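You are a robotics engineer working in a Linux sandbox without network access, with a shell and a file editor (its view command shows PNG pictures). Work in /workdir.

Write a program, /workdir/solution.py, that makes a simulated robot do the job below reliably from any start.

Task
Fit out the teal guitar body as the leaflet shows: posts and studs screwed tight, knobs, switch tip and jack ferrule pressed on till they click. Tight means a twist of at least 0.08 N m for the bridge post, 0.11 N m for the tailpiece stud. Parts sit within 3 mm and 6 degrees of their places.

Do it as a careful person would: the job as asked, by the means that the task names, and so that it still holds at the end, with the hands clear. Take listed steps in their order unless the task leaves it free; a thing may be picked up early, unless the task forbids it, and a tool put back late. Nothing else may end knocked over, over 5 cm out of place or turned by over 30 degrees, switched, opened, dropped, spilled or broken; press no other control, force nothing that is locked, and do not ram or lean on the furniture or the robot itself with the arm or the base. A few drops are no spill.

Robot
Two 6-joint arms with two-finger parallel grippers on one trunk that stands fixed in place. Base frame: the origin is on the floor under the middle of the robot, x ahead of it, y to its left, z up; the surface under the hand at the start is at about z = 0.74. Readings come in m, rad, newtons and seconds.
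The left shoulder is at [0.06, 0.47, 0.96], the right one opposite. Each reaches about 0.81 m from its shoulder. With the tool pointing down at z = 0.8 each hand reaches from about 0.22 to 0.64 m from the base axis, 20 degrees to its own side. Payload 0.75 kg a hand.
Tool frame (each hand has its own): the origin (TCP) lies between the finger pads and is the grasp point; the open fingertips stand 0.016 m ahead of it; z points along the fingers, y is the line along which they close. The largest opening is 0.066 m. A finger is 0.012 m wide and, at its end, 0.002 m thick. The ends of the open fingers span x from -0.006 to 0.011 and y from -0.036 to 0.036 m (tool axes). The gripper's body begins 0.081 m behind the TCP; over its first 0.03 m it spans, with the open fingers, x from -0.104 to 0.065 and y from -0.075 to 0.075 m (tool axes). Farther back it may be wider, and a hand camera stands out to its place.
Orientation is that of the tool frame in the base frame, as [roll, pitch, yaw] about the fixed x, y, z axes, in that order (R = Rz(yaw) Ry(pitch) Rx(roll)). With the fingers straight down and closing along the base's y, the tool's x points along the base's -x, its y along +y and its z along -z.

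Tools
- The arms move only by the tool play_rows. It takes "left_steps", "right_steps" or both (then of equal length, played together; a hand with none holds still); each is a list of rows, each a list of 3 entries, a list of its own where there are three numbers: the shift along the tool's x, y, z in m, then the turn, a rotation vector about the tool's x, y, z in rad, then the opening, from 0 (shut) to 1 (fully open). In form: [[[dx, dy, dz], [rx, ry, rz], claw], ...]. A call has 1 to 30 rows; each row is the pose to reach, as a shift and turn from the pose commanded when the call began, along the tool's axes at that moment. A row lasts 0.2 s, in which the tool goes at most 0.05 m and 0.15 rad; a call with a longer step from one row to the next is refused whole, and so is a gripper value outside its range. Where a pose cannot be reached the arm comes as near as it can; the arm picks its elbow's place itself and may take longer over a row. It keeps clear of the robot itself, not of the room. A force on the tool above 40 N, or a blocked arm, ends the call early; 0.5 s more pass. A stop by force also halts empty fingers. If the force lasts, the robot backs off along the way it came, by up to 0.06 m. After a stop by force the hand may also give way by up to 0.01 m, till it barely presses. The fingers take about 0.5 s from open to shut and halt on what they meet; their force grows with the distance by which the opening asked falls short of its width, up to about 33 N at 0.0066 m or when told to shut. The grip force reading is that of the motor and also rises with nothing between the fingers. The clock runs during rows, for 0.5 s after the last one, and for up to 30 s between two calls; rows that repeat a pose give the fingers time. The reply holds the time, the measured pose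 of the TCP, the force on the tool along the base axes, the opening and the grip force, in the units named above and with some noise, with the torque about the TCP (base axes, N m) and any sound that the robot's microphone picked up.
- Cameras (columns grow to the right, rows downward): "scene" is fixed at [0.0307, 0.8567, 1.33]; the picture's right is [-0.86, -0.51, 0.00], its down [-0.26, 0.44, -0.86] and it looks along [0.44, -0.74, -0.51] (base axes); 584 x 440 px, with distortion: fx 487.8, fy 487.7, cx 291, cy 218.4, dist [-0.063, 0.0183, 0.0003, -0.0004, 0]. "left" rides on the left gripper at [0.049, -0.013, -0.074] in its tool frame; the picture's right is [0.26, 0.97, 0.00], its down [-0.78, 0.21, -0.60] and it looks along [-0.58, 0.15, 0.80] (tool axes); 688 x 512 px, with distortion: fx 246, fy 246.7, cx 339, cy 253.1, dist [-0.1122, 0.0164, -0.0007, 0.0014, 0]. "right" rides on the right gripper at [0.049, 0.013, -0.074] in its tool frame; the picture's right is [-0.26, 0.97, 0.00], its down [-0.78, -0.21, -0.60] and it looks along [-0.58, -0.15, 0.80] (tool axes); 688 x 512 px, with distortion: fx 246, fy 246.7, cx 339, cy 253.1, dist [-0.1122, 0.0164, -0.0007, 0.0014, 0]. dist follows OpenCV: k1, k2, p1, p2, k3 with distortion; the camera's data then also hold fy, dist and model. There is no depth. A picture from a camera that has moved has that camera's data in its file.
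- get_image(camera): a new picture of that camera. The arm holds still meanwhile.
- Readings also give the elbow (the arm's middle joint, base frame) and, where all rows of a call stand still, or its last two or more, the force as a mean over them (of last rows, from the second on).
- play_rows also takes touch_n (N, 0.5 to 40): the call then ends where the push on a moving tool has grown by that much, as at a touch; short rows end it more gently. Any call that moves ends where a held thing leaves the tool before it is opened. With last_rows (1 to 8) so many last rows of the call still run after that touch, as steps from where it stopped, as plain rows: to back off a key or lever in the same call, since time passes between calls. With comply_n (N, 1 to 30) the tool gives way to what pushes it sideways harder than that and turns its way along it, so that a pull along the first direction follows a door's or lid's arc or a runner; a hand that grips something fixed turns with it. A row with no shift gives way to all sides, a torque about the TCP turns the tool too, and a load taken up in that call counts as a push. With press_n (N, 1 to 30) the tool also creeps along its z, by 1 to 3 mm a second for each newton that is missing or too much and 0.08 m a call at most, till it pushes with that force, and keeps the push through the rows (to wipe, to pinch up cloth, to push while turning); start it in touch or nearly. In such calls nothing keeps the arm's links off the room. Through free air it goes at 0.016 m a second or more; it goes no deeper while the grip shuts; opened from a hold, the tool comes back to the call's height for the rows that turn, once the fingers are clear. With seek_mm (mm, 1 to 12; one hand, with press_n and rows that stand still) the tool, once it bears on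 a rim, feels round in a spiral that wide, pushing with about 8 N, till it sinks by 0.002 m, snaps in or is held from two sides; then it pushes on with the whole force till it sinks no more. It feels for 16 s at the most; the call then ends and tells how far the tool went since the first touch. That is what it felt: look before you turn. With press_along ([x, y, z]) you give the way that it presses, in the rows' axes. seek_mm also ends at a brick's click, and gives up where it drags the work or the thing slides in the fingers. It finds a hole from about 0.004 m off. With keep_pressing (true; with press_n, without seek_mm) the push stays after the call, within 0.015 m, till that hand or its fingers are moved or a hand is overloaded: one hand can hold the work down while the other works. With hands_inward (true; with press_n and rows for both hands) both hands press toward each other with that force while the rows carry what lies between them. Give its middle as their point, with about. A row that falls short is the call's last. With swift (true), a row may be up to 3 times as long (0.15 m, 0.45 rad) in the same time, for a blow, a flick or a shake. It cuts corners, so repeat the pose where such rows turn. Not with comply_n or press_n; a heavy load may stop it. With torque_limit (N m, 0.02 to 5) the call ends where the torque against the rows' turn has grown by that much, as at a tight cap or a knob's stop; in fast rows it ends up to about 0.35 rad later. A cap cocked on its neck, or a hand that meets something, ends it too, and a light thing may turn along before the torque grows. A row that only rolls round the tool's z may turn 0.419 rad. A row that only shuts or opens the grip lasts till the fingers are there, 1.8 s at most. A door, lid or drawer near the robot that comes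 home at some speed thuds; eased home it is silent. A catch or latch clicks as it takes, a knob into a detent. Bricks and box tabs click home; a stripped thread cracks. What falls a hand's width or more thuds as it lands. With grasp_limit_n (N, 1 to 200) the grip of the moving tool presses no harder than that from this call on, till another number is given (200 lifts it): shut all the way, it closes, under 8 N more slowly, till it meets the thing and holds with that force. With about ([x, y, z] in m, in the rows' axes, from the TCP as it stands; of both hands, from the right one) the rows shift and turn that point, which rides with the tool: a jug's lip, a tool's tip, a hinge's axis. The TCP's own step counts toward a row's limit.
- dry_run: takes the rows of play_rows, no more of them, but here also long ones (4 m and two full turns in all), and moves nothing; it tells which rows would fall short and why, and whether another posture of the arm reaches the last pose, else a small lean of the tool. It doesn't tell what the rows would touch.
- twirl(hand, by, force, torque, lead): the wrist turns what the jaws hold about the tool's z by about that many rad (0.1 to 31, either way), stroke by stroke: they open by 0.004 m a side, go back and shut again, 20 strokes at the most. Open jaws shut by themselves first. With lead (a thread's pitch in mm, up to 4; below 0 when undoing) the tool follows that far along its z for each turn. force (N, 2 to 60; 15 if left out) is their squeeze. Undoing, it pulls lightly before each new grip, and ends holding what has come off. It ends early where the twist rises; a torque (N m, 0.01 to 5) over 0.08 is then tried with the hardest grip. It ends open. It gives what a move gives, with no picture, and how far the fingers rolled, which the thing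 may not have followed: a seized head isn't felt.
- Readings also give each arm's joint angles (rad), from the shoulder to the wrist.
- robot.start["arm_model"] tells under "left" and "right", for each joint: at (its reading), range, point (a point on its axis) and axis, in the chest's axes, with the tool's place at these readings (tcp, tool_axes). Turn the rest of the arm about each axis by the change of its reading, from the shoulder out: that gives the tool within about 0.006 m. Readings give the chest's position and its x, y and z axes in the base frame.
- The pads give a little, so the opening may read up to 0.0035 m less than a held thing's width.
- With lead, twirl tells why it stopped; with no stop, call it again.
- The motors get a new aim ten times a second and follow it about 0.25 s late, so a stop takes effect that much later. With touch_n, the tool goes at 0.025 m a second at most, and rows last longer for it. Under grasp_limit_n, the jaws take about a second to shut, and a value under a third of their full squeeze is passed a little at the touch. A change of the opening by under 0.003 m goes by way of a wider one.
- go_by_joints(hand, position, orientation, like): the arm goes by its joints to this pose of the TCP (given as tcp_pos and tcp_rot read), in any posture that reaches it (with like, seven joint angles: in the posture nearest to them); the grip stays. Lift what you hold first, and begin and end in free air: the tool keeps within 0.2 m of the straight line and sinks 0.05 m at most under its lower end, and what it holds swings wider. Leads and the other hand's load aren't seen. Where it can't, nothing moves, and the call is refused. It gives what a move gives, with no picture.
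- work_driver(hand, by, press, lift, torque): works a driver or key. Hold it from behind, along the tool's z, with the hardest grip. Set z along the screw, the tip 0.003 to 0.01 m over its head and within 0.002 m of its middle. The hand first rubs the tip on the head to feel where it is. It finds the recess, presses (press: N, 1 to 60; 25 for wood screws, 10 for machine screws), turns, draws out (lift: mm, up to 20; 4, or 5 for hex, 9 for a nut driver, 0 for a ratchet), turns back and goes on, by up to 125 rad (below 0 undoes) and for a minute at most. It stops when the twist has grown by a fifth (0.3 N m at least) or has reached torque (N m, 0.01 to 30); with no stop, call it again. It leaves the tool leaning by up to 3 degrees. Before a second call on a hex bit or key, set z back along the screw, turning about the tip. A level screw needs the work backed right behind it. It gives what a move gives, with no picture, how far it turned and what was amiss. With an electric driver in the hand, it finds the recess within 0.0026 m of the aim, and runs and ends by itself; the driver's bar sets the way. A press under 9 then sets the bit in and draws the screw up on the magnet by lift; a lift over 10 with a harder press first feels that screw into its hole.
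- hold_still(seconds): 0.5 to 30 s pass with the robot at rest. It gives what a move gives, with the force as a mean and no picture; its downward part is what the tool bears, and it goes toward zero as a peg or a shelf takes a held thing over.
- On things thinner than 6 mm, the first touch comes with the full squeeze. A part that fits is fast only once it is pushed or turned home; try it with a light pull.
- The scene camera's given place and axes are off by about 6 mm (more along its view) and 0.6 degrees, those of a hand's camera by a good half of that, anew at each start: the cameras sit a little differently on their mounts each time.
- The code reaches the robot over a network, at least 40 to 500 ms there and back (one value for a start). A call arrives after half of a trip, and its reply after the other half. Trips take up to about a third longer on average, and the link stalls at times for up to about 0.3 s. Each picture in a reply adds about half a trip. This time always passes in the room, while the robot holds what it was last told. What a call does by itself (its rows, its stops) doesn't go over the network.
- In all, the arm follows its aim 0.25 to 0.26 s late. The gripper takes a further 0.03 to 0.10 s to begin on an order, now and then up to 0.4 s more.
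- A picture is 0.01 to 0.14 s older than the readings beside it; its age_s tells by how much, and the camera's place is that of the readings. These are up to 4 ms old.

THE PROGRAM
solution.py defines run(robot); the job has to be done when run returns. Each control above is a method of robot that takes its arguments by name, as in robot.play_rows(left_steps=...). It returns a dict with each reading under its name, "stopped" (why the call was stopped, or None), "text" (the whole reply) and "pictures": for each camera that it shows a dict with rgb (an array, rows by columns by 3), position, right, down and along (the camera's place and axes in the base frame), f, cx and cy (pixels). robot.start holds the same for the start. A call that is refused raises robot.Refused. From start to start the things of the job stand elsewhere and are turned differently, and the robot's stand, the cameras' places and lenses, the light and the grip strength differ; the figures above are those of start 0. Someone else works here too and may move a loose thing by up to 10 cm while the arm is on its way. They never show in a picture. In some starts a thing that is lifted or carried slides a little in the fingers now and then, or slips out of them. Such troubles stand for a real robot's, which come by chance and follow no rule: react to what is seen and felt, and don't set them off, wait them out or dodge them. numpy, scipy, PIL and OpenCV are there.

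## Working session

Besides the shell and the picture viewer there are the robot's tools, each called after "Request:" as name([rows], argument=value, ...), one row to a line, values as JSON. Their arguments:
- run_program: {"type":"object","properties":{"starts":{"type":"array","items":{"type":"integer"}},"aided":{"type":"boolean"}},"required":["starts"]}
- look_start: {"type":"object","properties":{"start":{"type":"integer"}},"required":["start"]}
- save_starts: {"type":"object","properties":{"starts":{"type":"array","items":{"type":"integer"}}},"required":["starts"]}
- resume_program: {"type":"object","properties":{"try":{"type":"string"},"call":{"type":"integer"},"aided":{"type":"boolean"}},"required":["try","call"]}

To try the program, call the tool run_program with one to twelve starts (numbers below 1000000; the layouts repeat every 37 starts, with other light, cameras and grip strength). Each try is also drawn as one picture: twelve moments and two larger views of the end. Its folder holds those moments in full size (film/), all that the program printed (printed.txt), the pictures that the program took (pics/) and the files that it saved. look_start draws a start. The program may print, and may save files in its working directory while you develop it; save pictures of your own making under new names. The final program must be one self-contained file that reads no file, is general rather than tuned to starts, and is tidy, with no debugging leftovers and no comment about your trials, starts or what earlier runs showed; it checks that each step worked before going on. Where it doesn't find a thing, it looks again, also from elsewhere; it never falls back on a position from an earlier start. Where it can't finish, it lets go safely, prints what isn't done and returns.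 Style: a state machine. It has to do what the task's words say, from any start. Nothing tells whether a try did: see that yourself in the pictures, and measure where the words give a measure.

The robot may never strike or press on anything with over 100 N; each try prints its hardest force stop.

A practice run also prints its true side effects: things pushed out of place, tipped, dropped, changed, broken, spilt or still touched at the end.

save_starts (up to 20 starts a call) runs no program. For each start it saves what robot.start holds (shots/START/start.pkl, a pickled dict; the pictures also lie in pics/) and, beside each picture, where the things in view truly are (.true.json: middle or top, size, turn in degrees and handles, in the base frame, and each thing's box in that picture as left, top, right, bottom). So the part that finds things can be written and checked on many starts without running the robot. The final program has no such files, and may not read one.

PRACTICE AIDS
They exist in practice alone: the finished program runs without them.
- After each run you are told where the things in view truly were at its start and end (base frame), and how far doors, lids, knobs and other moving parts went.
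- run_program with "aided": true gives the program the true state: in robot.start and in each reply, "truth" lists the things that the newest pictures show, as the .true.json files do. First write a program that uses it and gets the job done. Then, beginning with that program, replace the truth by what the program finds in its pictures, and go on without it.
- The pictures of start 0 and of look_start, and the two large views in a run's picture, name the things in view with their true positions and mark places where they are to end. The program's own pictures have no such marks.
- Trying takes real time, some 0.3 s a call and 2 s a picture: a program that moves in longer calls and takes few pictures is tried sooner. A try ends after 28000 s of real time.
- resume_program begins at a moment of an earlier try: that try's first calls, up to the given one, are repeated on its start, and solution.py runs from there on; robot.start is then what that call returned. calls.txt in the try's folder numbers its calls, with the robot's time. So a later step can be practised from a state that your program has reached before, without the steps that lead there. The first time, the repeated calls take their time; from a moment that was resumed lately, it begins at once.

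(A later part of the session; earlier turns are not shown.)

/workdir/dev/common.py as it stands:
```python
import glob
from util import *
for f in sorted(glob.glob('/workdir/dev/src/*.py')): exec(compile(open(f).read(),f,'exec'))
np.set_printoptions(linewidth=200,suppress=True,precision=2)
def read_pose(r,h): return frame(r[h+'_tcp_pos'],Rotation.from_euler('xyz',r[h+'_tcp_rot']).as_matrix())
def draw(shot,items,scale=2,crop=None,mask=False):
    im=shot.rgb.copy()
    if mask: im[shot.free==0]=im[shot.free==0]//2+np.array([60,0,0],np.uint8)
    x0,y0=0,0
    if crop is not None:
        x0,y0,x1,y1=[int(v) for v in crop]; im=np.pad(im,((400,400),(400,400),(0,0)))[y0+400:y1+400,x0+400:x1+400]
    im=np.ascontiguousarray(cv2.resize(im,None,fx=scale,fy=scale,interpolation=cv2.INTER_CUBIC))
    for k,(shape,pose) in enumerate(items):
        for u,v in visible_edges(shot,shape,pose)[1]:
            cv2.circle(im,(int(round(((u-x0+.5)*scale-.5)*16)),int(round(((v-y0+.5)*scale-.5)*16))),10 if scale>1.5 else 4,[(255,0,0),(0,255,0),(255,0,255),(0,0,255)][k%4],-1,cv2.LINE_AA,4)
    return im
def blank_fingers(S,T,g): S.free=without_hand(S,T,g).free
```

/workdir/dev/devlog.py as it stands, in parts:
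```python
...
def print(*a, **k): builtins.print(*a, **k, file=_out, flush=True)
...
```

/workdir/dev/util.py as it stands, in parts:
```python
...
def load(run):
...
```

```bash
cd /workdir/dev; for s in 14 16 18 19 20; do python3 s.py 023_start$s | cut -c1-420; done
```

```text
== 023_start14
survey -knob body [456.7 -23.6 785. -90.2]
0 #46 R12>f D R12> I V79,82,
1 #84 R4> I V88,88,
0 #102 R {SLIP#114} V76,81, R! 25.1 T!0.23 T!0.22 V91,91,
1 #195 R! 25.5 T!0.08 T!0.02 V79,82,
2 #252 R24> I V71,76,
3 #273 R24>> I V81,86,
4 #293 R12>> I V67,68,
3 #313 R {SLIP#417} V88,89, R V82,83, R! 38.0 T!0.18 T!0.21 V82,85,
4 #504 R! 39.1 T!0.55 T!0.03 V77,81,
5 #587 R36~>>> It11 {SLIP#620} S#621 SC:e29/0.78t5=t6 R8>> I V73,74,
6 #679 R0> I V71,72,
7 #697 R4(f04) S#699 SC:e11/0.53t9=t0 R0>f D R0>> I(stir4) V65,67,
8 #769 R0> I V83,83,
9 #787 R12f D R0> I V81,81,
10 #824 L28> I V79,79,
11 #843 L0>> I*p V88,89,
12 #864 L0f D R4> I V90,91,
13 #906 L0ff D R0> I*(stir5)p V62,67,
14 #954 L4> I*(stir4)p V83,83,
15 #975 L4> I*p V85,85,
16 #993 L4> I*p V95,95,
17 #1011 S#1011 S#1028 S#1045 SC:no S#1075 S#1092 S#1109 SC:e20/0.89t0=t0 L20> I*p V93,93, W | calls 1158 pics 151 sim 2296 wall 2592 cpu 372 mem 293 left []
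== 023_start16
survey body [463. -19.1 785. -89.7]
0 #46 R16> I V75,75,
1 #63 R4> I>? I V79,79,
0 #89 R V74,76, R! 24.6 T0.60! 27.4 T0.60! 28.3 T!0.19 V81,83,
1 #265 R! 25.5 T!0.22 T!0.06 V74,77,
2 #331 R20> I V74,74,
3 #353 R28> I V80,86,
4 #377 R12> I V90,90,
3 #395 R {SLIP#448} V87,87, R! 38.4 T0.59 {SLIP#510} V77,77, R! 39.3 T0.58! 39.9 T0.59! 40.5 T!0.48 V85,78,
4 #563 R! 39.6 T0.59! 40.3 T!0.41 V91,91,
5 #635 R12> I V73,73,
6 #655 R4>> I V73,73,
7 #675 R0> I V72,72,
8 #693 R0> I V80,80,
9 #710 R0> I V76,77,
10 #727 L28> I V69,69,
11 #750 L0> Ip* V91,91,
12 #770 L0ff D R4> I V92,92,
13 #816 L0(f40) S#820 SC:e10/0.82t91 L48(c12.7) {F40#864} S#867 SC:e9/0.77t91 L56(c24.5)~t11 D S#917 SC:e5/0.59t0 L0ff D R0> I*p V58,62,
14 #983 L0> I*p V83,83,
15 #1005 L4> I*(stir4)p V83,83,
16 #1024 L4> I*p V94,94,
17 #1041 L36> I*p V90,90, W | calls 1062 pics 117 sim 1776 wall 1973 cpu 184 mem 290 left []
== 023_start18
survey body [464.3 74.1 785. -90.5]
0 #46 R36(f10) S#48 SC:e10/0.62t58=t59 R88(c63.3) {#83 right hand out of reach, approached as far as the arm can: row 1 (row 1: joint 2 at its end (1} {#85 right hand out of reach, approached as far as the arm can: row 5 (row 5: joint 2 at its end (1} {#87 right hand out of reach, approached as far as the arm can: row 5 (row 5: joint 2 at its end (1} {#89 right hand out of reach, approached as far as the arm can: row
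1 #647 R20> I V80,77,
0 #664 R! 25.6 T!0.14 T!0.03 V89,89,
1 #723 R! 25.0 T!0.24 T!0.25 V89,89,
2 #762 R4f D L0> I V78,78,
3 #804 R8f D L0> I V64,73,
4 #839 R32> I V84,87,
3 #858 R! 38.4 T!0.24 T!0.25 V87,88,
4 #921 R! 38.4 T!0.17 T!0.19 V91,92,
5 #971 R0f D L0> I V76,77,
6 #1007 R20> I V72,74,
7 #1032 R0>> I V83,85,
8 #1052 R20> I V86,86,
9 #1071 R0> I V80,82,
10 #1088 L8> I V78,78,
11 #1107 L12> I(stir4)p* V86,87,
12 #1127 L0f D R8~> I V88,88,
13 #1171 L0f D R8> I*(stir4)p V77,84,
14 #1212 L0> Ip* V85,85,
15 #1232 L24> I*p V89,89,
16 #1249 L0> I*p V94,94,
17 #1267 L0> I*p V95,95, W | calls 1286 pics 187 sim 2241 wall 2847 cpu 446 mem 289 left []
== 023_start19
survey -post body [465.7 25.9 785. -90.4]
0 #46 R24>> I V75,77,
1 #65 S#65 S#82 S#99 S#116 SC:e11/0.66t1=t0 R32> I V84,85,
0 #170 R! 26.7 T0.58 V82,84, R! 27.8 T!0.49 T0.58 V83,82,
1 #341 R! 25.7 T!0.09 T!0.14 V92,93,
2 #392 R0f D L0 S#423 SC:e20/0.65t26=t28 L0> I V83,82,
3 #482 R0(f03) S#486 SC:e12/0.72t86=t90 R88(c37.9)t91t90 D S#536 SC:e10/0.67t87=t90 R48> I V82,83,
4 #585 R20> I V77,78,
3 #602 R! 39.0 T!0.33 T!0.35 V85,87,
4 #661 R! 39.1 T!0.13 T!0.04 V90,92,
5 #713 R24> I V85,86,
6 #735 R8> I V70,73,64,64,
7 #759 R0> I V67,74,
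8 #777 R28f D R8> I V84,84,
9 #812 R4> I V78,78,
10 #831 L16> I V71,72,
11 #850 L0> Ip* V89,89,
12 #873 L0f D R4> I V89,89,
13 #918 L4f D R4> I*p V79,80,
14 #961 L0> I*p V84,84,
15 #980 L0> I*p V83,82,
16 #999 L0> I*p V95,95,
17 #1016 L16> Ip* V94,94, W | calls 1038 pics 135 sim 1817 wall 2141 cpu 320 mem 290 left []
== 023_start20
survey -tip body [409.9 127.1 785. -90.2]
0 #46 R0f(cal1.9) D L0>> I V86,87,
1 #84 R0f D L0> I V82,84,
0 #124 R! 25.1 T!0.06 T!0.01 V88,88,
1 #179 R! 25.2 T!0.26 T!0.47 V91,91,
2 #227 R0f D L0> I V79,80,
3 #261 R0f D L0> I V77,78,
4 #303 R0f D L0> I V67,66,
3 #339 R! 38.8 T!0.14 T!0.19 V88,89,
4 #389 R! 38.0 T!0.32 T!0.33 V89,90,
5 #440 R0f D L0> I V77,79,
6 #478 R0f D L0> I V80,68,
7 #521 R4> I(stir5)>> I V72,72,
8 #554 R28> I V84,84,
9 #574 R4> I V80,80,
10 #593 L4> I V75,75,
11 #612 L0> I*p V78,79,
12 #630 L28> I(stir4) V(cal2.3)86,87,
13 #656 S#656 S#673 SC:e4/0.55t1 L28> I*p V84,86,
14 #726 L8> I*p V88,88,
15 #743 L8> I*p V85,85,
16 #760 L4> I*p V92,93,
17 #778 L0> I*p V94,94, W | calls 799 pics 106 sim 1569 wall 1728 cpu 161 mem 292 left []
```

```bash
cd /workdir/dev; python3 s.py 023_start18 | sed -n 3p | sed 's/right hand out of reach, approached as far as the arm can://g' | fold -w 220; sed -n '/^STEP 0/,/^STEP 1/p' ../runs/023_start18/out.txt | grep -v 'cal#' | grep -v 'sink\[' | cut -c1-220 | head -150
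```

```text
0 #46 R36(f10) S#48 SC:e10/0.62t58=t59 R88(c63.3) {#83  row 1 (row 1: joint 2 at its end (1} {#85  row 5 (row 5: joint 2 at its end (1} {#87  row 5 (row 5: joint 2 at its end (1} {#89  row 5 (row 5: joint 2 at its end (1
} {#91  row 4 (row 4: joint 2 at its end (1} {#93  row 4 (row 4: joint 2 at its end (1} {#95  row 4 (row 4: joint 2 at its end (1} {#97  row 4 (row 4: joint 2 at its end (1} {#99  row 5 (row 5: joint 2 at its end (1} {#1
01  row 4 (row 4: joint 2 at its end (}~ S#105 SC:e11/0.64t60=t60 R96(c85.2)~ S#154(cal2.3)(cal1.8) SC:e10/0.63t58=t59 R48(c67.8)~ S#211(cal10.1) SC:e11/0.64t60=t60 R40(c69.9)~ S#251 SC:e10/0.63t59=t60 R44(c74.6)~ S#290(
cal5.9) SC:e10/0.63t60=t60 R48(c77.0)~ S#329 SC:e11/0.64t60=t60 R40(c80.7)~ S#368 SC:e11/0.65t59=t60 R44(c81.7)~ S#407 SC:e10/0.64t59=t60 R48(c87.2)~ S#464 SC:e9/0.61t56=t59 R90(c76.8) {#498  row 9 (row 9: joint 2 at its
 end (} {#500  row 3 (row 3: joint 2 at its end (} {#502  row 3 (row 3: joint 2 at its end (} {#504  row 3 (row 3: joint 2 at its end (} {#506  row 3 (row 3: joint 2 at its end (} {#508  row 4 (row 4: joint 2 at its end 
(} {#510  row 3 (row 3: joint 2 at its end (} {#512  row 3 (row 3: joint 2 at its end (} {#514  row 5 (row 5: joint 2 at its end (} {#516  row 4 (row 4: joint 2 at its end (} {#518  row 3 (row 3: joint 2 at its end (} {#
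520  row 3 (row 3: joint 2 at its end (} {#522  row 3 (row 3: joint 2 at its end (} {#524  row 3 (row 3: joint 2 at its end (} {#526  row 3 (row 3: joint 2 at its end (} {#528  row 3 (row 3: joint 2 at its end (} {#530  
row 3 (row 3: joint 2 at its end (} {#532  row 3 (row 3: joint 2 at its end (} {#534  row 3 (row 3: joint 2 at its end (} {#536  row 3 (row 3: joint 2 at its end (} {#538  row 3 (row 3: joint 2 at its end (} {#540  row 3
 (row 3: joint 2 at its end (} {#542  row 3 (row 3: joint 2 at its end (}~ S#546(cal5.0) SC:e8/0.54t90=t90 R128(c82.7)t89t97 D S#598 SC:e8/0.58t89=t90 R48> I V84,86,
STEP 0 bridge post #46 t74
 PLAN #46 t74
   plan right cost 5.0 gcost 0.0 lean 36 seats 1 [ 0.9  1.5 15.4] places 18 width 19
 APPROACH #46 t74
    travel#47 [1.7 1.4 1.3] gap 42.9
   fit#48 0.10 [ 6.3 -3.8  1.7 -0.   0.2 -1.3]
 SEARCH #48 t108
   weigh#65 e8/0.75(655,-90,751)t59 e5/0.58(657,-90,750)t112 e5/0.58(657,-91,744)t160 yaw 10 tilt 59 foot 731
 SCRUTINISE #65 t124
   weigh#78 e10/0.62(655,-90,750)t58 e6/0.47(656,-90,751)t119 yaw 10 tilt 59 foot 731
 PLAN #78 t157
   plan right cost 63.3 gcost 8.0 lean 88 seats 0 [3.4 3.2 3.9] places 18 width 8
 APPROACH #78 t157
    travel#79 [ 0.3 -0.3 -1.2] gap 31.9
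   fit#80 0.72 [ 0.4  0.8 -0.8 -0.2  0.1 -0.1]
 TAKE #80 t163
   !#83 play_rows: right hand out of reach, approached as far as the arm can: row 1 (row 1: joint 2 at its end (1 is at the shoulder); short by 0.004 m and 0.017 rad)
   !#85 play_rows: right hand out of reach, approached as far as the arm can: row 5 (row 5: joint 2 at its end (1 is at the shoulder); short by 0.005 m and 0.017 rad)
   !#87 play_rows: right hand out of reach, approached as far as the arm can: row 5 (row 5: joint 2 at its end (1 is at the shoulder); short by 0.004 m and 0.017 rad)
   !#89 play_rows: right hand out of reach, approached as far as the arm can: row 5 (row 5: joint 2 at its end (1 is at the shoulder); short by 0.005 m and 0.017 rad)
   !#91 play_rows: right hand out of reach, approached as far as the arm can: row 4 (row 4: joint 2 at its end (1 is at the shoulder); short by 0.005 m and 0.0 rad)
   !#93 play_rows: right hand out of reach, approached as far as the arm can: row 4 (row 4: joint 2 at its end (1 is at the shoulder); short by 0.004 m and 0.0 rad)
   !#95 play_rows: right hand out of reach, approached as far as the arm can: row 4 (row 4: joint 2 at its end (1 is at the shoulder); short by 0.004 m and 0.0 rad)
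   !#97 play_rows: right hand out of reach, approached as far as the arm can: row 4 (row 4: joint 2 at its end (1 is at the shoulder); short by 0.005 m and 0.017 rad)
   !#99 play_rows: right hand out of reach, approached as far as the arm can: row 5 (row 5: joint 2 at its end (1 is at the shoulder); short by 0.004 m and 0.017 rad)
   !#101 play_rows: right hand out of reach, approached as far as the arm can: row 4 (row 4: joint 2 at its end (1 is at the shoulder); short by 0.004 m and 0.017 rad)
    settled#102 False
    gap 0.0 25.9
 SEARCH #105 t193
   weigh#122 e8/0.64(657,-81,750)t58 e6/0.51(658,-81,749)t118 e5/0.47(657,-84,745)t38 yaw -27 tilt 60 foot 732
 SCRUTINISE #122 t209
   weigh#135 e11/0.64(657,-82,750)t60 e5/0.42(658,-80,749)t28 e5/0.44(656,-80,749)t113 yaw -27 tilt 60 foot 732
 PLAN #135 t247
   plan right cost 85.2 gcost 8.0 lean 96 seats 0 [2.5 4.  4.3] places 18 width 8
 APPROACH #135 t247
    travel#137 [ 1.9 -1.1 -0.3] gap 31.9
   fit#138 0.71 [-0.1  0.2 -0.3 -0.3  0.1  0. ]
 TAKE #138 t260
    settled#151 False
    gap 0.0 25.7
 SEARCH #154 t277
   weigh#171 e8/0.62(643,-88,750)t55 e7/0.58(643,-88,751)t118 e6/0.53(644,-88,749)t24 yaw 21 tilt 59 foot 731
 SCRUTINISE #171 t294
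   weigh#184 e10/0.63(643,-89,751)t58 e7/0.53(643,-88,751)t122 e4/0.42(644,-88,750)t28 yaw 21 tilt 59 foot 731
 PLAN #184 t329
   plan right cost 67.8 gcost 0.0 lean 48 seats 1 [ 1.6 -1.6 16.1] places 18 width 19
 APPROACH #184 t329
    travel#185 [ 0.2 -0.4 -0.7] gap 42.6
   fit#186 0.74 [-0.3 -0.3  0.7 -0.6 -0.3 -0.4]
 TAKE #186 t335
    travel#187 [1.2 1.7 0.4] gap 29.6
    settled#208 False
    gap 0.0 23.9
 SEARCH #211 t366
   fit#216 0.80 [-4.3 -2.2  0.1  0.1  0.  -1.5]
   weigh#228 e9/0.64(644,-88,749)t56 e7/0.58(644,-88,749)t36 e7/0.56(643,-88,750)t118 yaw 22 tilt 60 foot 731
 SCRUTINISE #228 t382
   weigh#241 e11/0.64(643,-89,751)t60 e8/0.53(642,-88,751)t118 e5/0.44(644,-89,749)t40 yaw 22 tilt 60 foot 731
 PLAN #241 t419
   plan right cost 69.9 gcost 0.0 lean 40 seats 1 [ 1.4 -1.4 15.6] places 18 width 19
 APPROACH #241 t419
    travel#242 [-2.1  0.5 -2.5] gap 42.9
   fit#243 0.80 [-0.2  0.3 -0.4 -0.8 -0.5 -0.3]
 TAKE #243 t429
    travel#244 [1.  0.1 2.2] gap 30.0
    settled#248 False
    gap 0.0 25.9
 SEARCH #251 t443
   fit#256 0.89 [-3.  -3.5  0.1  0.1  0.  -1.3]
   fit#260 0.87 [-2.7 -2.9 -0.3 -0.1 -0.  -1.4]
   weigh#268 e8/0.63(643,-88,749)t57 e8/0.60(643,-88,750)t118 e6/0.57(644,-88,749)t36 yaw 22 tilt 60 foot 731
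 SCRUTINISE #268 t460
   weigh#281 e10/0.63(643,-88,750)t59 e7/0.53(643,-88,751)t119 e5/0.46(645,-89,748)t39 yaw 22 tilt 60 foot 731
 PLAN #281 t496
   plan right cost 74.6 gcost 0.0 lean 44 seats 1 [ 1.5 -1.5 15.9] places 18 width 19
 APPROACH #281 t496
    travel#282 [-1.3  0.1 -3.3] gap 42.9
   fit#283 0.75 [ 0.3  0.3  0.2 -0.4 -0.2 -0.2]
 TAKE #283 t502
    settled#287 False
    gap 0.0 25.0
 SEARCH #290 t514
   fit#295 0.91 [-2.3 -3.7  0.1  0.1  0.  -0.9]
   fit#299 0.88 [-2.2 -3.6 -0.2  0.   0.1 -0.9]
   weigh#307 e9/0.66(643,-88,750)t62 e8/0.60(643,-88,750)t118 e5/0.50(642,-86,749)t37 yaw 22 tilt 60 foot 731
 SCRUTINISE #307 t530
   weigh#320 e10/0.63(643,-88,751)t60 e8/0.53(643,-88,751)t119 yaw 22 tilt 60 foot 731
 PLAN #320 t565
   plan right cost 77.0 gcost 5.0 lean 48 seats 0 [-1.5 -4.1 13.3] places 18 width 19
 APPROACH #320 t565
    travel#321 [-0.8  1.7 -0.6] gap 42.9
   fit#322 0.83 [ 0.4  0.  -0.2 -0.3 -0.4  0.2]
 TAKE #322 t574
    settled#326 False
    gap 0.0 25.5
 SEARCH #329 t586
   weigh#346 e9/0.68(643,-88,749)t59 e9/0.64(643,-87,750)t118 e6/0.53(644,-87,749)t22 yaw 22 tilt 60 foot 731
 SCRUTINISE #346 t602
   weigh#359 e11/0.64(643,-88,751)t60 e8/0.53(643,-88,751)t119 e5/0.43(645,-89,748)t41 yaw 22 tilt 60 foot 731
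 PLAN #359 t636
   plan right cost 80.7 gcost 0.0 lean 40 seats 1 [ 1.4 -1.4 15.6] places 18 width 19
 APPROACH #359 t636
    travel#360 [0.7 1.5 0.4] gap 42.9
   fit#361 0.82 [ 0.2  0.1 -0.4 -0.2 -0.3  0.2]
 TAKE #361 t646
    settled#365 False
    gap 0.0 25.7
 SEARCH #368 t658
   weigh#385 e8/0.63(644,-88,749)t59 e8/0.62(643,-87,750)t118 e5/0.52(643,-88,749)t14 yaw 22 tilt 60 foot 731
 SCRUTINISE #385 t674
   weigh#398 e11/0.65(643,-89,751)t59 e8/0.53(643,-88,751)t118 e5/0.45(643,-88,751)t33 yaw 22 tilt 60 foot 731
 PLAN #398 t711
   plan right cost 81.7 gcost 0.0 lean 44 seats 1 [ 1.5 -1.5 15.9] places 18 width 19
 APPROACH #398 t711
    travel#399 [ 0.1 -1.5 -0.6] gap 42.9
   fit#400 0.75 [ 0.6  0.9  0.2 -0.4 -0.3 -0.1]
 TAKE #400 t718
    settled#404 False
    gap 0.0 25.9
 SEARCH #407 t729
   weigh#424 e8/0.64(644,-88,749)t56 e7/0.58(645,-88,747)t33 e7/0.57(643,-88,751)t117 yaw 22 tilt 60 foot 731
 SCRUTINISE #424 t745
   weigh#437 e10/0.64(643,-88,750)t59 e8/0.55(643,-88,750)t119 e5/0.45(645,-89,748)t39 yaw 22 tilt 60 foot 731
 PLAN #437 t778
   plan right cost 87.2 gcost 0.0 lean 48 seats 1 [ 1.6 -1.6 16.1] places 18 width 19
 APPROACH #437 t778
    travel#438 [-1.4  1.1 -2.3] gap 42.9
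   fit#439 0.83 [-0.3 -0.1  0.  -0.5 -0.4 -0.1]
 TAKE #439 t788
    travel#440 [0.5 3.4 2.7] gap 30.0
    settled#461 False
    gap 0.0 25.7
 SEARCH #464 t818
   weigh#481 e7/0.59(667,-91,749)t54 e6/0.53(666,-90,749)t114 e5/0.49(662,-91,748)t88 yaw -65 tilt 59 foot 732
 SCRUTINISE #481 t835
   weigh#494 e9/0.61(665,-91,751)t56 e6/0.48(666,-92,751)t123 yaw -65 tilt 59 foot 732
 PLAN #494 t871
   plan right cost 76.8 gcost 11.0 lean 90 seats 0 [ 2.3  1.1 18.6] places 18 width 29
 APPROACH #494 t871
    travel#495 [ 0.4 -1.1 -0.9] gap 53.0
   fit#496 0.68 [-0.1  0.2  0.6 -0.9  3.1  0.4]
 TAKE #496 t880
    travel#497 [ 2.7 -0.1  2.8] gap 40.1
   !#498 play_rows: right hand out of reach, approached as far as the arm can: row 9 (row 9: joint 2 at its end (1 is at the shoulder); short by 0.004 m and 0.0 rad)
   !#500 play_rows: right hand out of reach, approached as far as the arm can: row 3 (row 3: joint 2 at its end (1 is at the shoulder); short by 0.005 m and 0.0 rad)
   !#502 play_rows: right hand out of reach, approached as far as the arm can: row 3 (row 3: joint 2 at its end (1 is at the shoulder); short by 0.005 m and 0.0 rad)
   !#504 play_rows: right hand out of reach, approached as far as the arm can: row 3 (row 3: joint 2 at its end (1 is at the shoulder); short by 0.005 m and 0.0 rad)
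   !#506 play_rows: right hand out of reach, approached as far as the arm can: row 3 (row 3: joint 2 at its end (1 is at the shoulder); short by 0.005 m and 0.0 rad)
   !#508 play_rows: right hand out of reach, approached as far as the arm can: row 4 (row 4: joint 2 at its end (1 is at the shoulder); short by 0.004 m and 0.017 rad)
   !#510 play_rows: right hand out of reach, approached as far as the arm can: row 3 (row 3: joint 2 at its end (1 is at the shoulder); short by 0.005 m and 0.017 rad)
```

```bash
cd /workdir/dev; cat v.py | head -40; python3 v.py 023_start18 48,70,74,186,243,283 1.0 3 300
```

```text
# usage: v.py run call[,call..] [scale] [cols] [crop half-size around fit]  -> /tmp/a.png with overlays of notes
import sys
from common import *
KINDS = {k.name: k for gs in Bench.SIDES.values() for ks in gs for k in ks}
def shots_of(run):
    L,P=load(run); G=[l for l in L if l['name']=='get_image']; out={}
    for l,p in zip(G,P):
        cam=[n for n in l['notes'] if 'camera' in n]
        out[l['n']]=(l,p,cam[0] if cam else None)
    return L,out
def shot_at(out,n):
    l,p,c=out[n]; S=Shot(p)
    if c: S.camera=c['camera']; S=without_hand(S,c['T'],c['gap'])
    return S
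if __name__=='__main__':
    run=sys.argv[1]; L,out=shots_of(run); sc=float(sys.argv[3]) if len(sys.argv)>3 else 1; cols=int(sys.argv[4]) if len(sys.argv)>4 else 2; half=int(sys.argv[5]) if len(sys.argv)>5 else 0
    plain=len(sys.argv)>6
    ims=[];lab=[]
    for n in sys.argv[2].split(','):
        n=min(out,key=lambda k:abs(k-int(n))); S=shot_at(out,n); l,p,c=out[n]
        items=[(KINDS[x['kind']].shape,x['pose']) for x in l['notes'] if x.get('kind')]
        crop=None
        if half:
            u,v=S.project(apply(items[-1][1],items[-1][0].corners.mean(0))) if items else S.project(apply(c['T'],PAD_END)); crop=(u-half,v-half,u+half,v+half)
        ims.append(draw(S,[] if plain else items,sc,crop)); lab.append('%d %s'%(n,l['tag']))
    sheet(ims,cols=cols,labels=lab)
```

View /tmp/a.png

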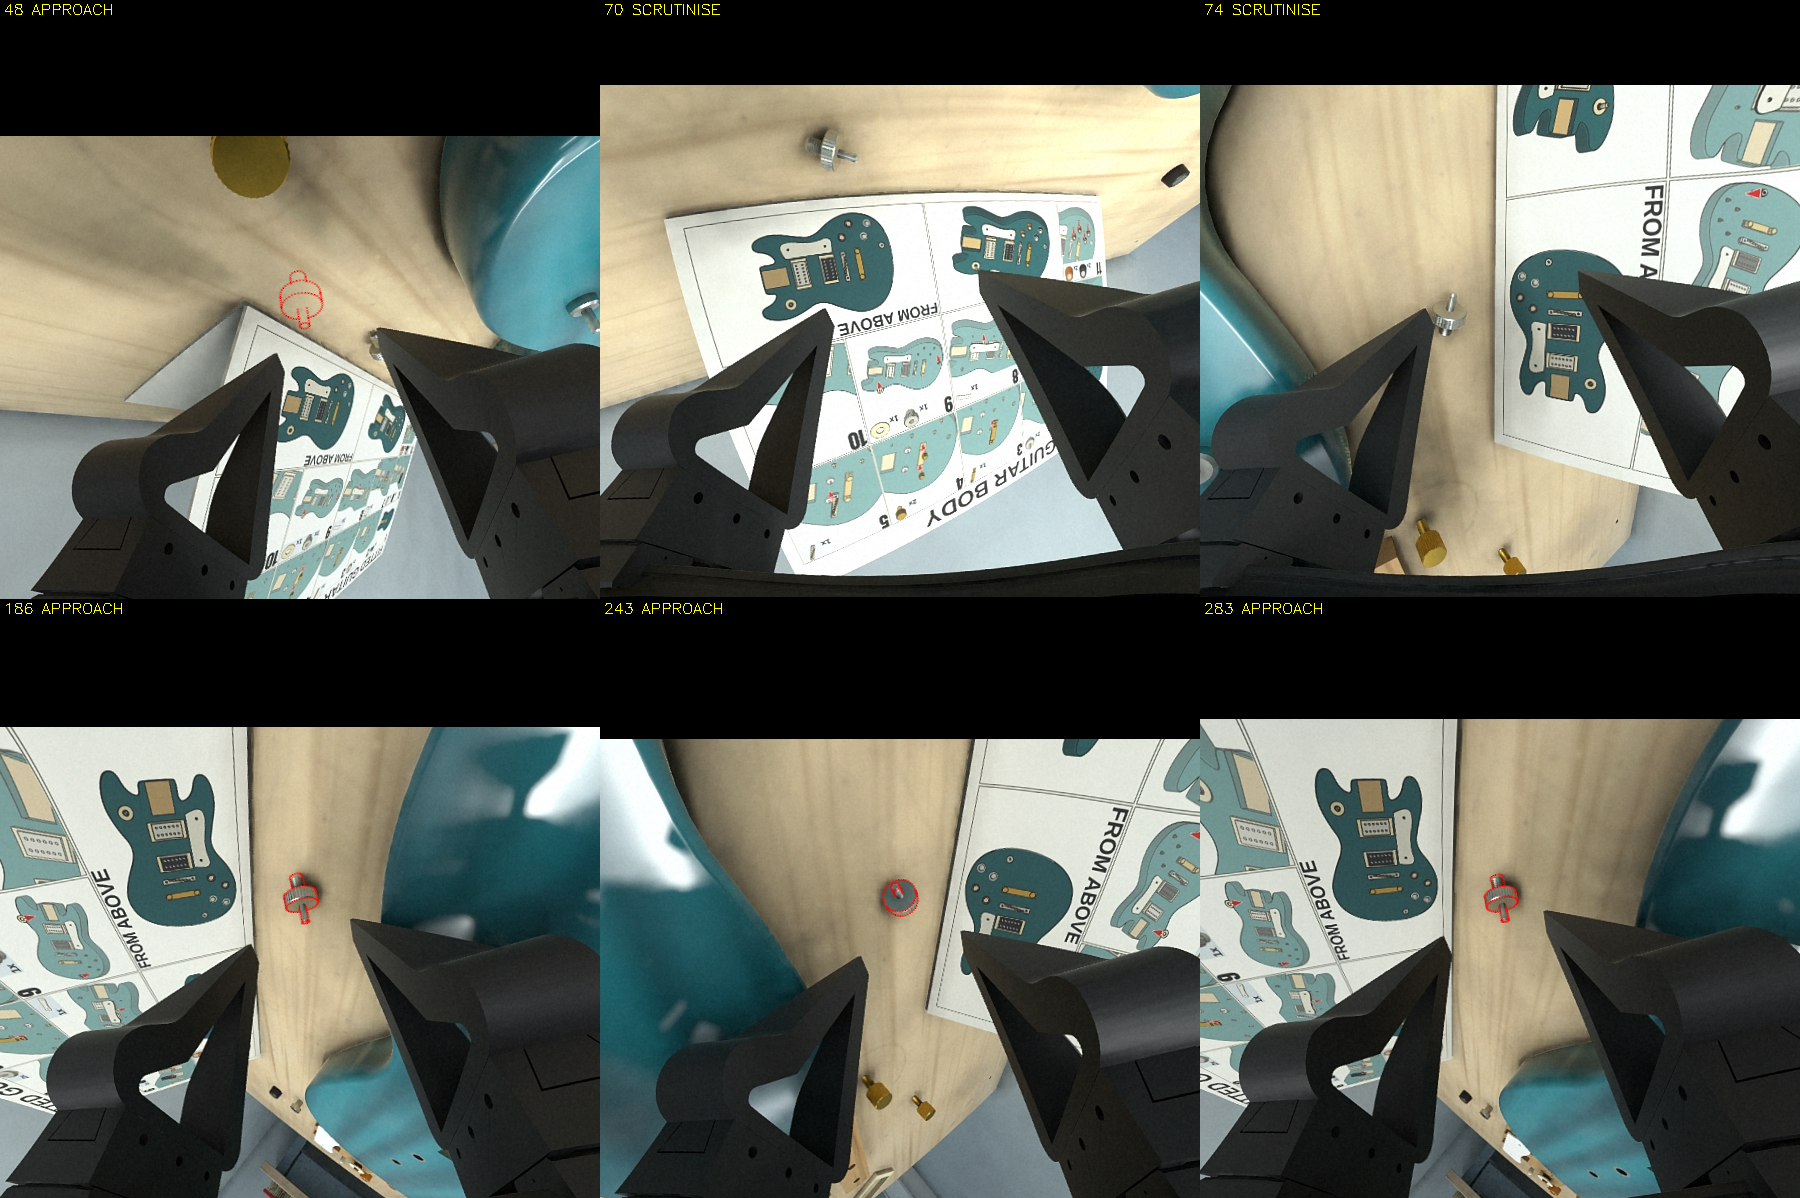

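```bash
cd /workdir/dev; cat off.py; cat src/a_kin.py | sed -n '95,161p'; python3 - <<'EOF'
import pickle,glob
s=pickle.load(open(glob.glob('../shots/*/start.pkl')[0],'rb'))
print(s['arm_model']['right']['range'])
EOF
sed -n '/^ TAKE #80/,/^ SEARCH #105/p' ../runs/023_start18/out.txt | grep sink | head -20
```

```text
# offline helpers: job_at(run, call), shots(run, calls)
import io, zlib, time
from v import *
import common
class Up(pickle.Unpickler):
    def persistent_load(s, p): return {'k': lambda v: KINDS[v], 's': lambda v: LEAFLET[v], 'r': lambda v: None, 'n': lambda v: None, 'c': lambda v: getattr(common, v)}[p[0]](p[1])
def job_at(run, call):
    S = pickle.load(open(glob.glob('/workdir/runs/' + run)[0] + '/snaps.pkl', 'rb')); n = max(k for k in S if k <= call)
    return Up(io.BytesIO(zlib.decompress(S[n][1]))).load()
_c = {}
def shots(run, a, b):
    if run not in _c: _c.clear(); _c[run] = shots_of(run)
    L, out = _c[run]
    return [shot_at(out, n) for n in sorted(out) if a < n <= b and out[n][2]]
def truths(run, a, b, name):
    L, out = _c[run]; name = {'amber knob': 'volume knob', 'black knob': 'tone knob', 'bridge': 'guitar bridge', 'silver pickup': 'neck pickup', 'black pickup': 'bridge pickup', 'pickguard': 'white pickguard'}.get(name, name); T = {}
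    for l in L:
        if a < l['n'] <= b:
            for t in l['reply'].get('truth') or []:
                if t['name'] == name: T[tuple(np.round(t['centre'], 2))] = t
    return list(T.values())

def lean_of(tools):
    return np.arccos(np.clip(-tools[..., 2, 2], -1, 1))


def apart(first, second):
    """The level distance between two poses."""
    return norm(first[:2, 3] - second[:2, 3])


def around(radius, count=16):
    angles = np.arange(count) * 2 * np.pi / count
    return radius * np.c_[np.cos(angles), np.sin(angles), 0 * angles]


# ---------------------------------------------------------------- kinematics

class Linkage:
    """One arm's six joints: waist, shoulder, elbow, forearm roll, wrist pitch, wrist roll."""

    TOOL = np.array([[0.0, 0, 1], [0, 1, 0], [-1, 0, 0]])
    UPPER, BEND, FORE, HAND = 0.30594, 0.1961, 0.3, 0.19973

    def __init__(self, shoulder):
        self.shoulder = np.array(shoulder, float)

    def chain(self, q):
        """The tool's pose, a point on each joint's axis, and the axes."""
        waist = rot_z(q[0])
        elbow = self.shoulder + waist @ rot_y(q[1] + self.BEND)[:, 2] * self.UPPER
        fore = waist @ rot_y(q[1] + q[2] - np.pi / 2)
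        wrist = elbow + fore[:, 0] * self.FORE
        hand = fore @ rot_x(q[3]) @ rot_y(q[4])
        tool = frame(wrist + hand[:, 0] * self.HAND, hand @ rot_x(q[5]) @ self.TOOL)
        points = np.array([self.shoulder, self.shoulder, elbow, wrist, wrist, wrist])
        return tool, points, np.array([UP, waist[:, 1], waist[:, 1], fore[:, 0], hand[:, 1], hand[:, 0]])

    def tool(self, q):
        return self.chain(q)[0]

    def jacobian(self, q):
        tool, points, axes = self.chain(q)
        return np.r_[np.cross(axes, tool[:3, 3] - points).T, axes.T]

    def wrist(self, pose):
        """The way from the shoulder to the wrist."""
        return pose[..., :3, 3] - pose[..., :3, 2] * self.HAND - self.shoulder

    def stretch(self, pose):
        return norm(self.wrist(pose), axis=-1)

    def joints(self, pose):
        """The joint angles for a pose or an array of poses."""
        wrist, stretch = self.wrist(pose), self.stretch(pose)
        upper, fore, span = self.UPPER, self.FORE, np.clip(stretch, 0.02, self.UPPER + self.FORE - 1e-5)
        waist = np.arctan2(wrist[..., 1], wrist[..., 0])
        shoulder = (np.arccos(wrist[..., 2] / stretch) - self.BEND
                    - np.arccos((upper ** 2 + span ** 2 - fore ** 2) / (2 * upper * span)))
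        elbow = np.pi + self.BEND - np.arccos((upper ** 2 + fore ** 2 - span ** 2) / (2 * upper * fore))
        dip = shoulder + elbow - np.pi / 2
        ahead = np.stack([np.cos(waist) * np.cos(dip), np.sin(waist) * np.cos(dip), -np.sin(dip)], -1)
        across = np.stack([-np.sin(waist), np.cos(waist), 0 * waist], -1)
        m = np.stack([ahead, across, np.cross(ahead, across)], -2) @ pose[..., :3, :3] @ self.TOOL.T
        return np.stack([waist, shoulder, elbow, np.arctan2(m[..., 1, 0], -m[..., 2, 0]),
                         np.arccos(np.clip(m[..., 0, 0], -1, 1)), np.arctan2(m[..., 0, 1], m[..., 0, 2])], -1)


[[-3.05433, 3.05433], [-1.81514, 1.22173], [0.0, 0.0], [0.03491, 3.10669], [-3.05433, 3.05433], [-1.8326, 2.19911], [-3.05433, 3.05433]]
    sink[9.] [ 3.  -3.1 13.2 -0.3] F [-12  -8   6]
    sink[4.] [ 6.4 -7.4  9.  -0.8] F [12  4  4]
    sink[0.2] [ 2.7 -6.4  5.9 -0.5] F [ 3  3 -1]
    sink[0.2] [ 0.4 -2.9  5.6 -0.4] F [-4 -2  0]
    sink[0.2] [-0.7 -0.6  5.2 -0.4] F [-2 -1 -1]
    sink[0.2] [-1.4 -0.2  5.3 -0.4] F [-4 -2  0]
    sink[0.2] [-1.9  0.9  5.  -0.2] F [-7 -3  0]
    sink[0.2] [-1.7  2.1  5.  -0.2] F [9 6 0]
    sink[0.2] [-0.7  1.8  5.1 -0.3] F [-2 -2  0]
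    sink[0.2] [-0.6  2.2  5.2 -0.3] F [-3 -2  0]
    sink[0.2] [-0.2  1.   5.2 -0.3] F [10  5 -1]
    sink[0.2] [-0.3  0.2  5.4 -0.2] F [12  6 -1]
    sink[9.] [ 1.  -0.9 11.6 -0.1] F [2 1 2]
    sink[4.] [ 1.1 -0.7  5.3 -0.2] F [1 0 3]
    sink[0.2] [-0.7  0.7  0.3  0.2] F [0 0 2]
    sink[5.] [0.4 1.3 6.6 0.3] F [2 3 2]
    sink[2.] [-0.3  0.9  3.9  0.1] F [2 2 2]
    sink[-0.7] [-0.2  0.6 -0.2 -0.1] F [1 2 4]
    sink[9.] [ 0.1 -2.  11.5  0.1] F [ 1 -1  4]
    sink[4.] [ 0.4 -0.1  5.8  0. ] F [ 0 -1  3]
```

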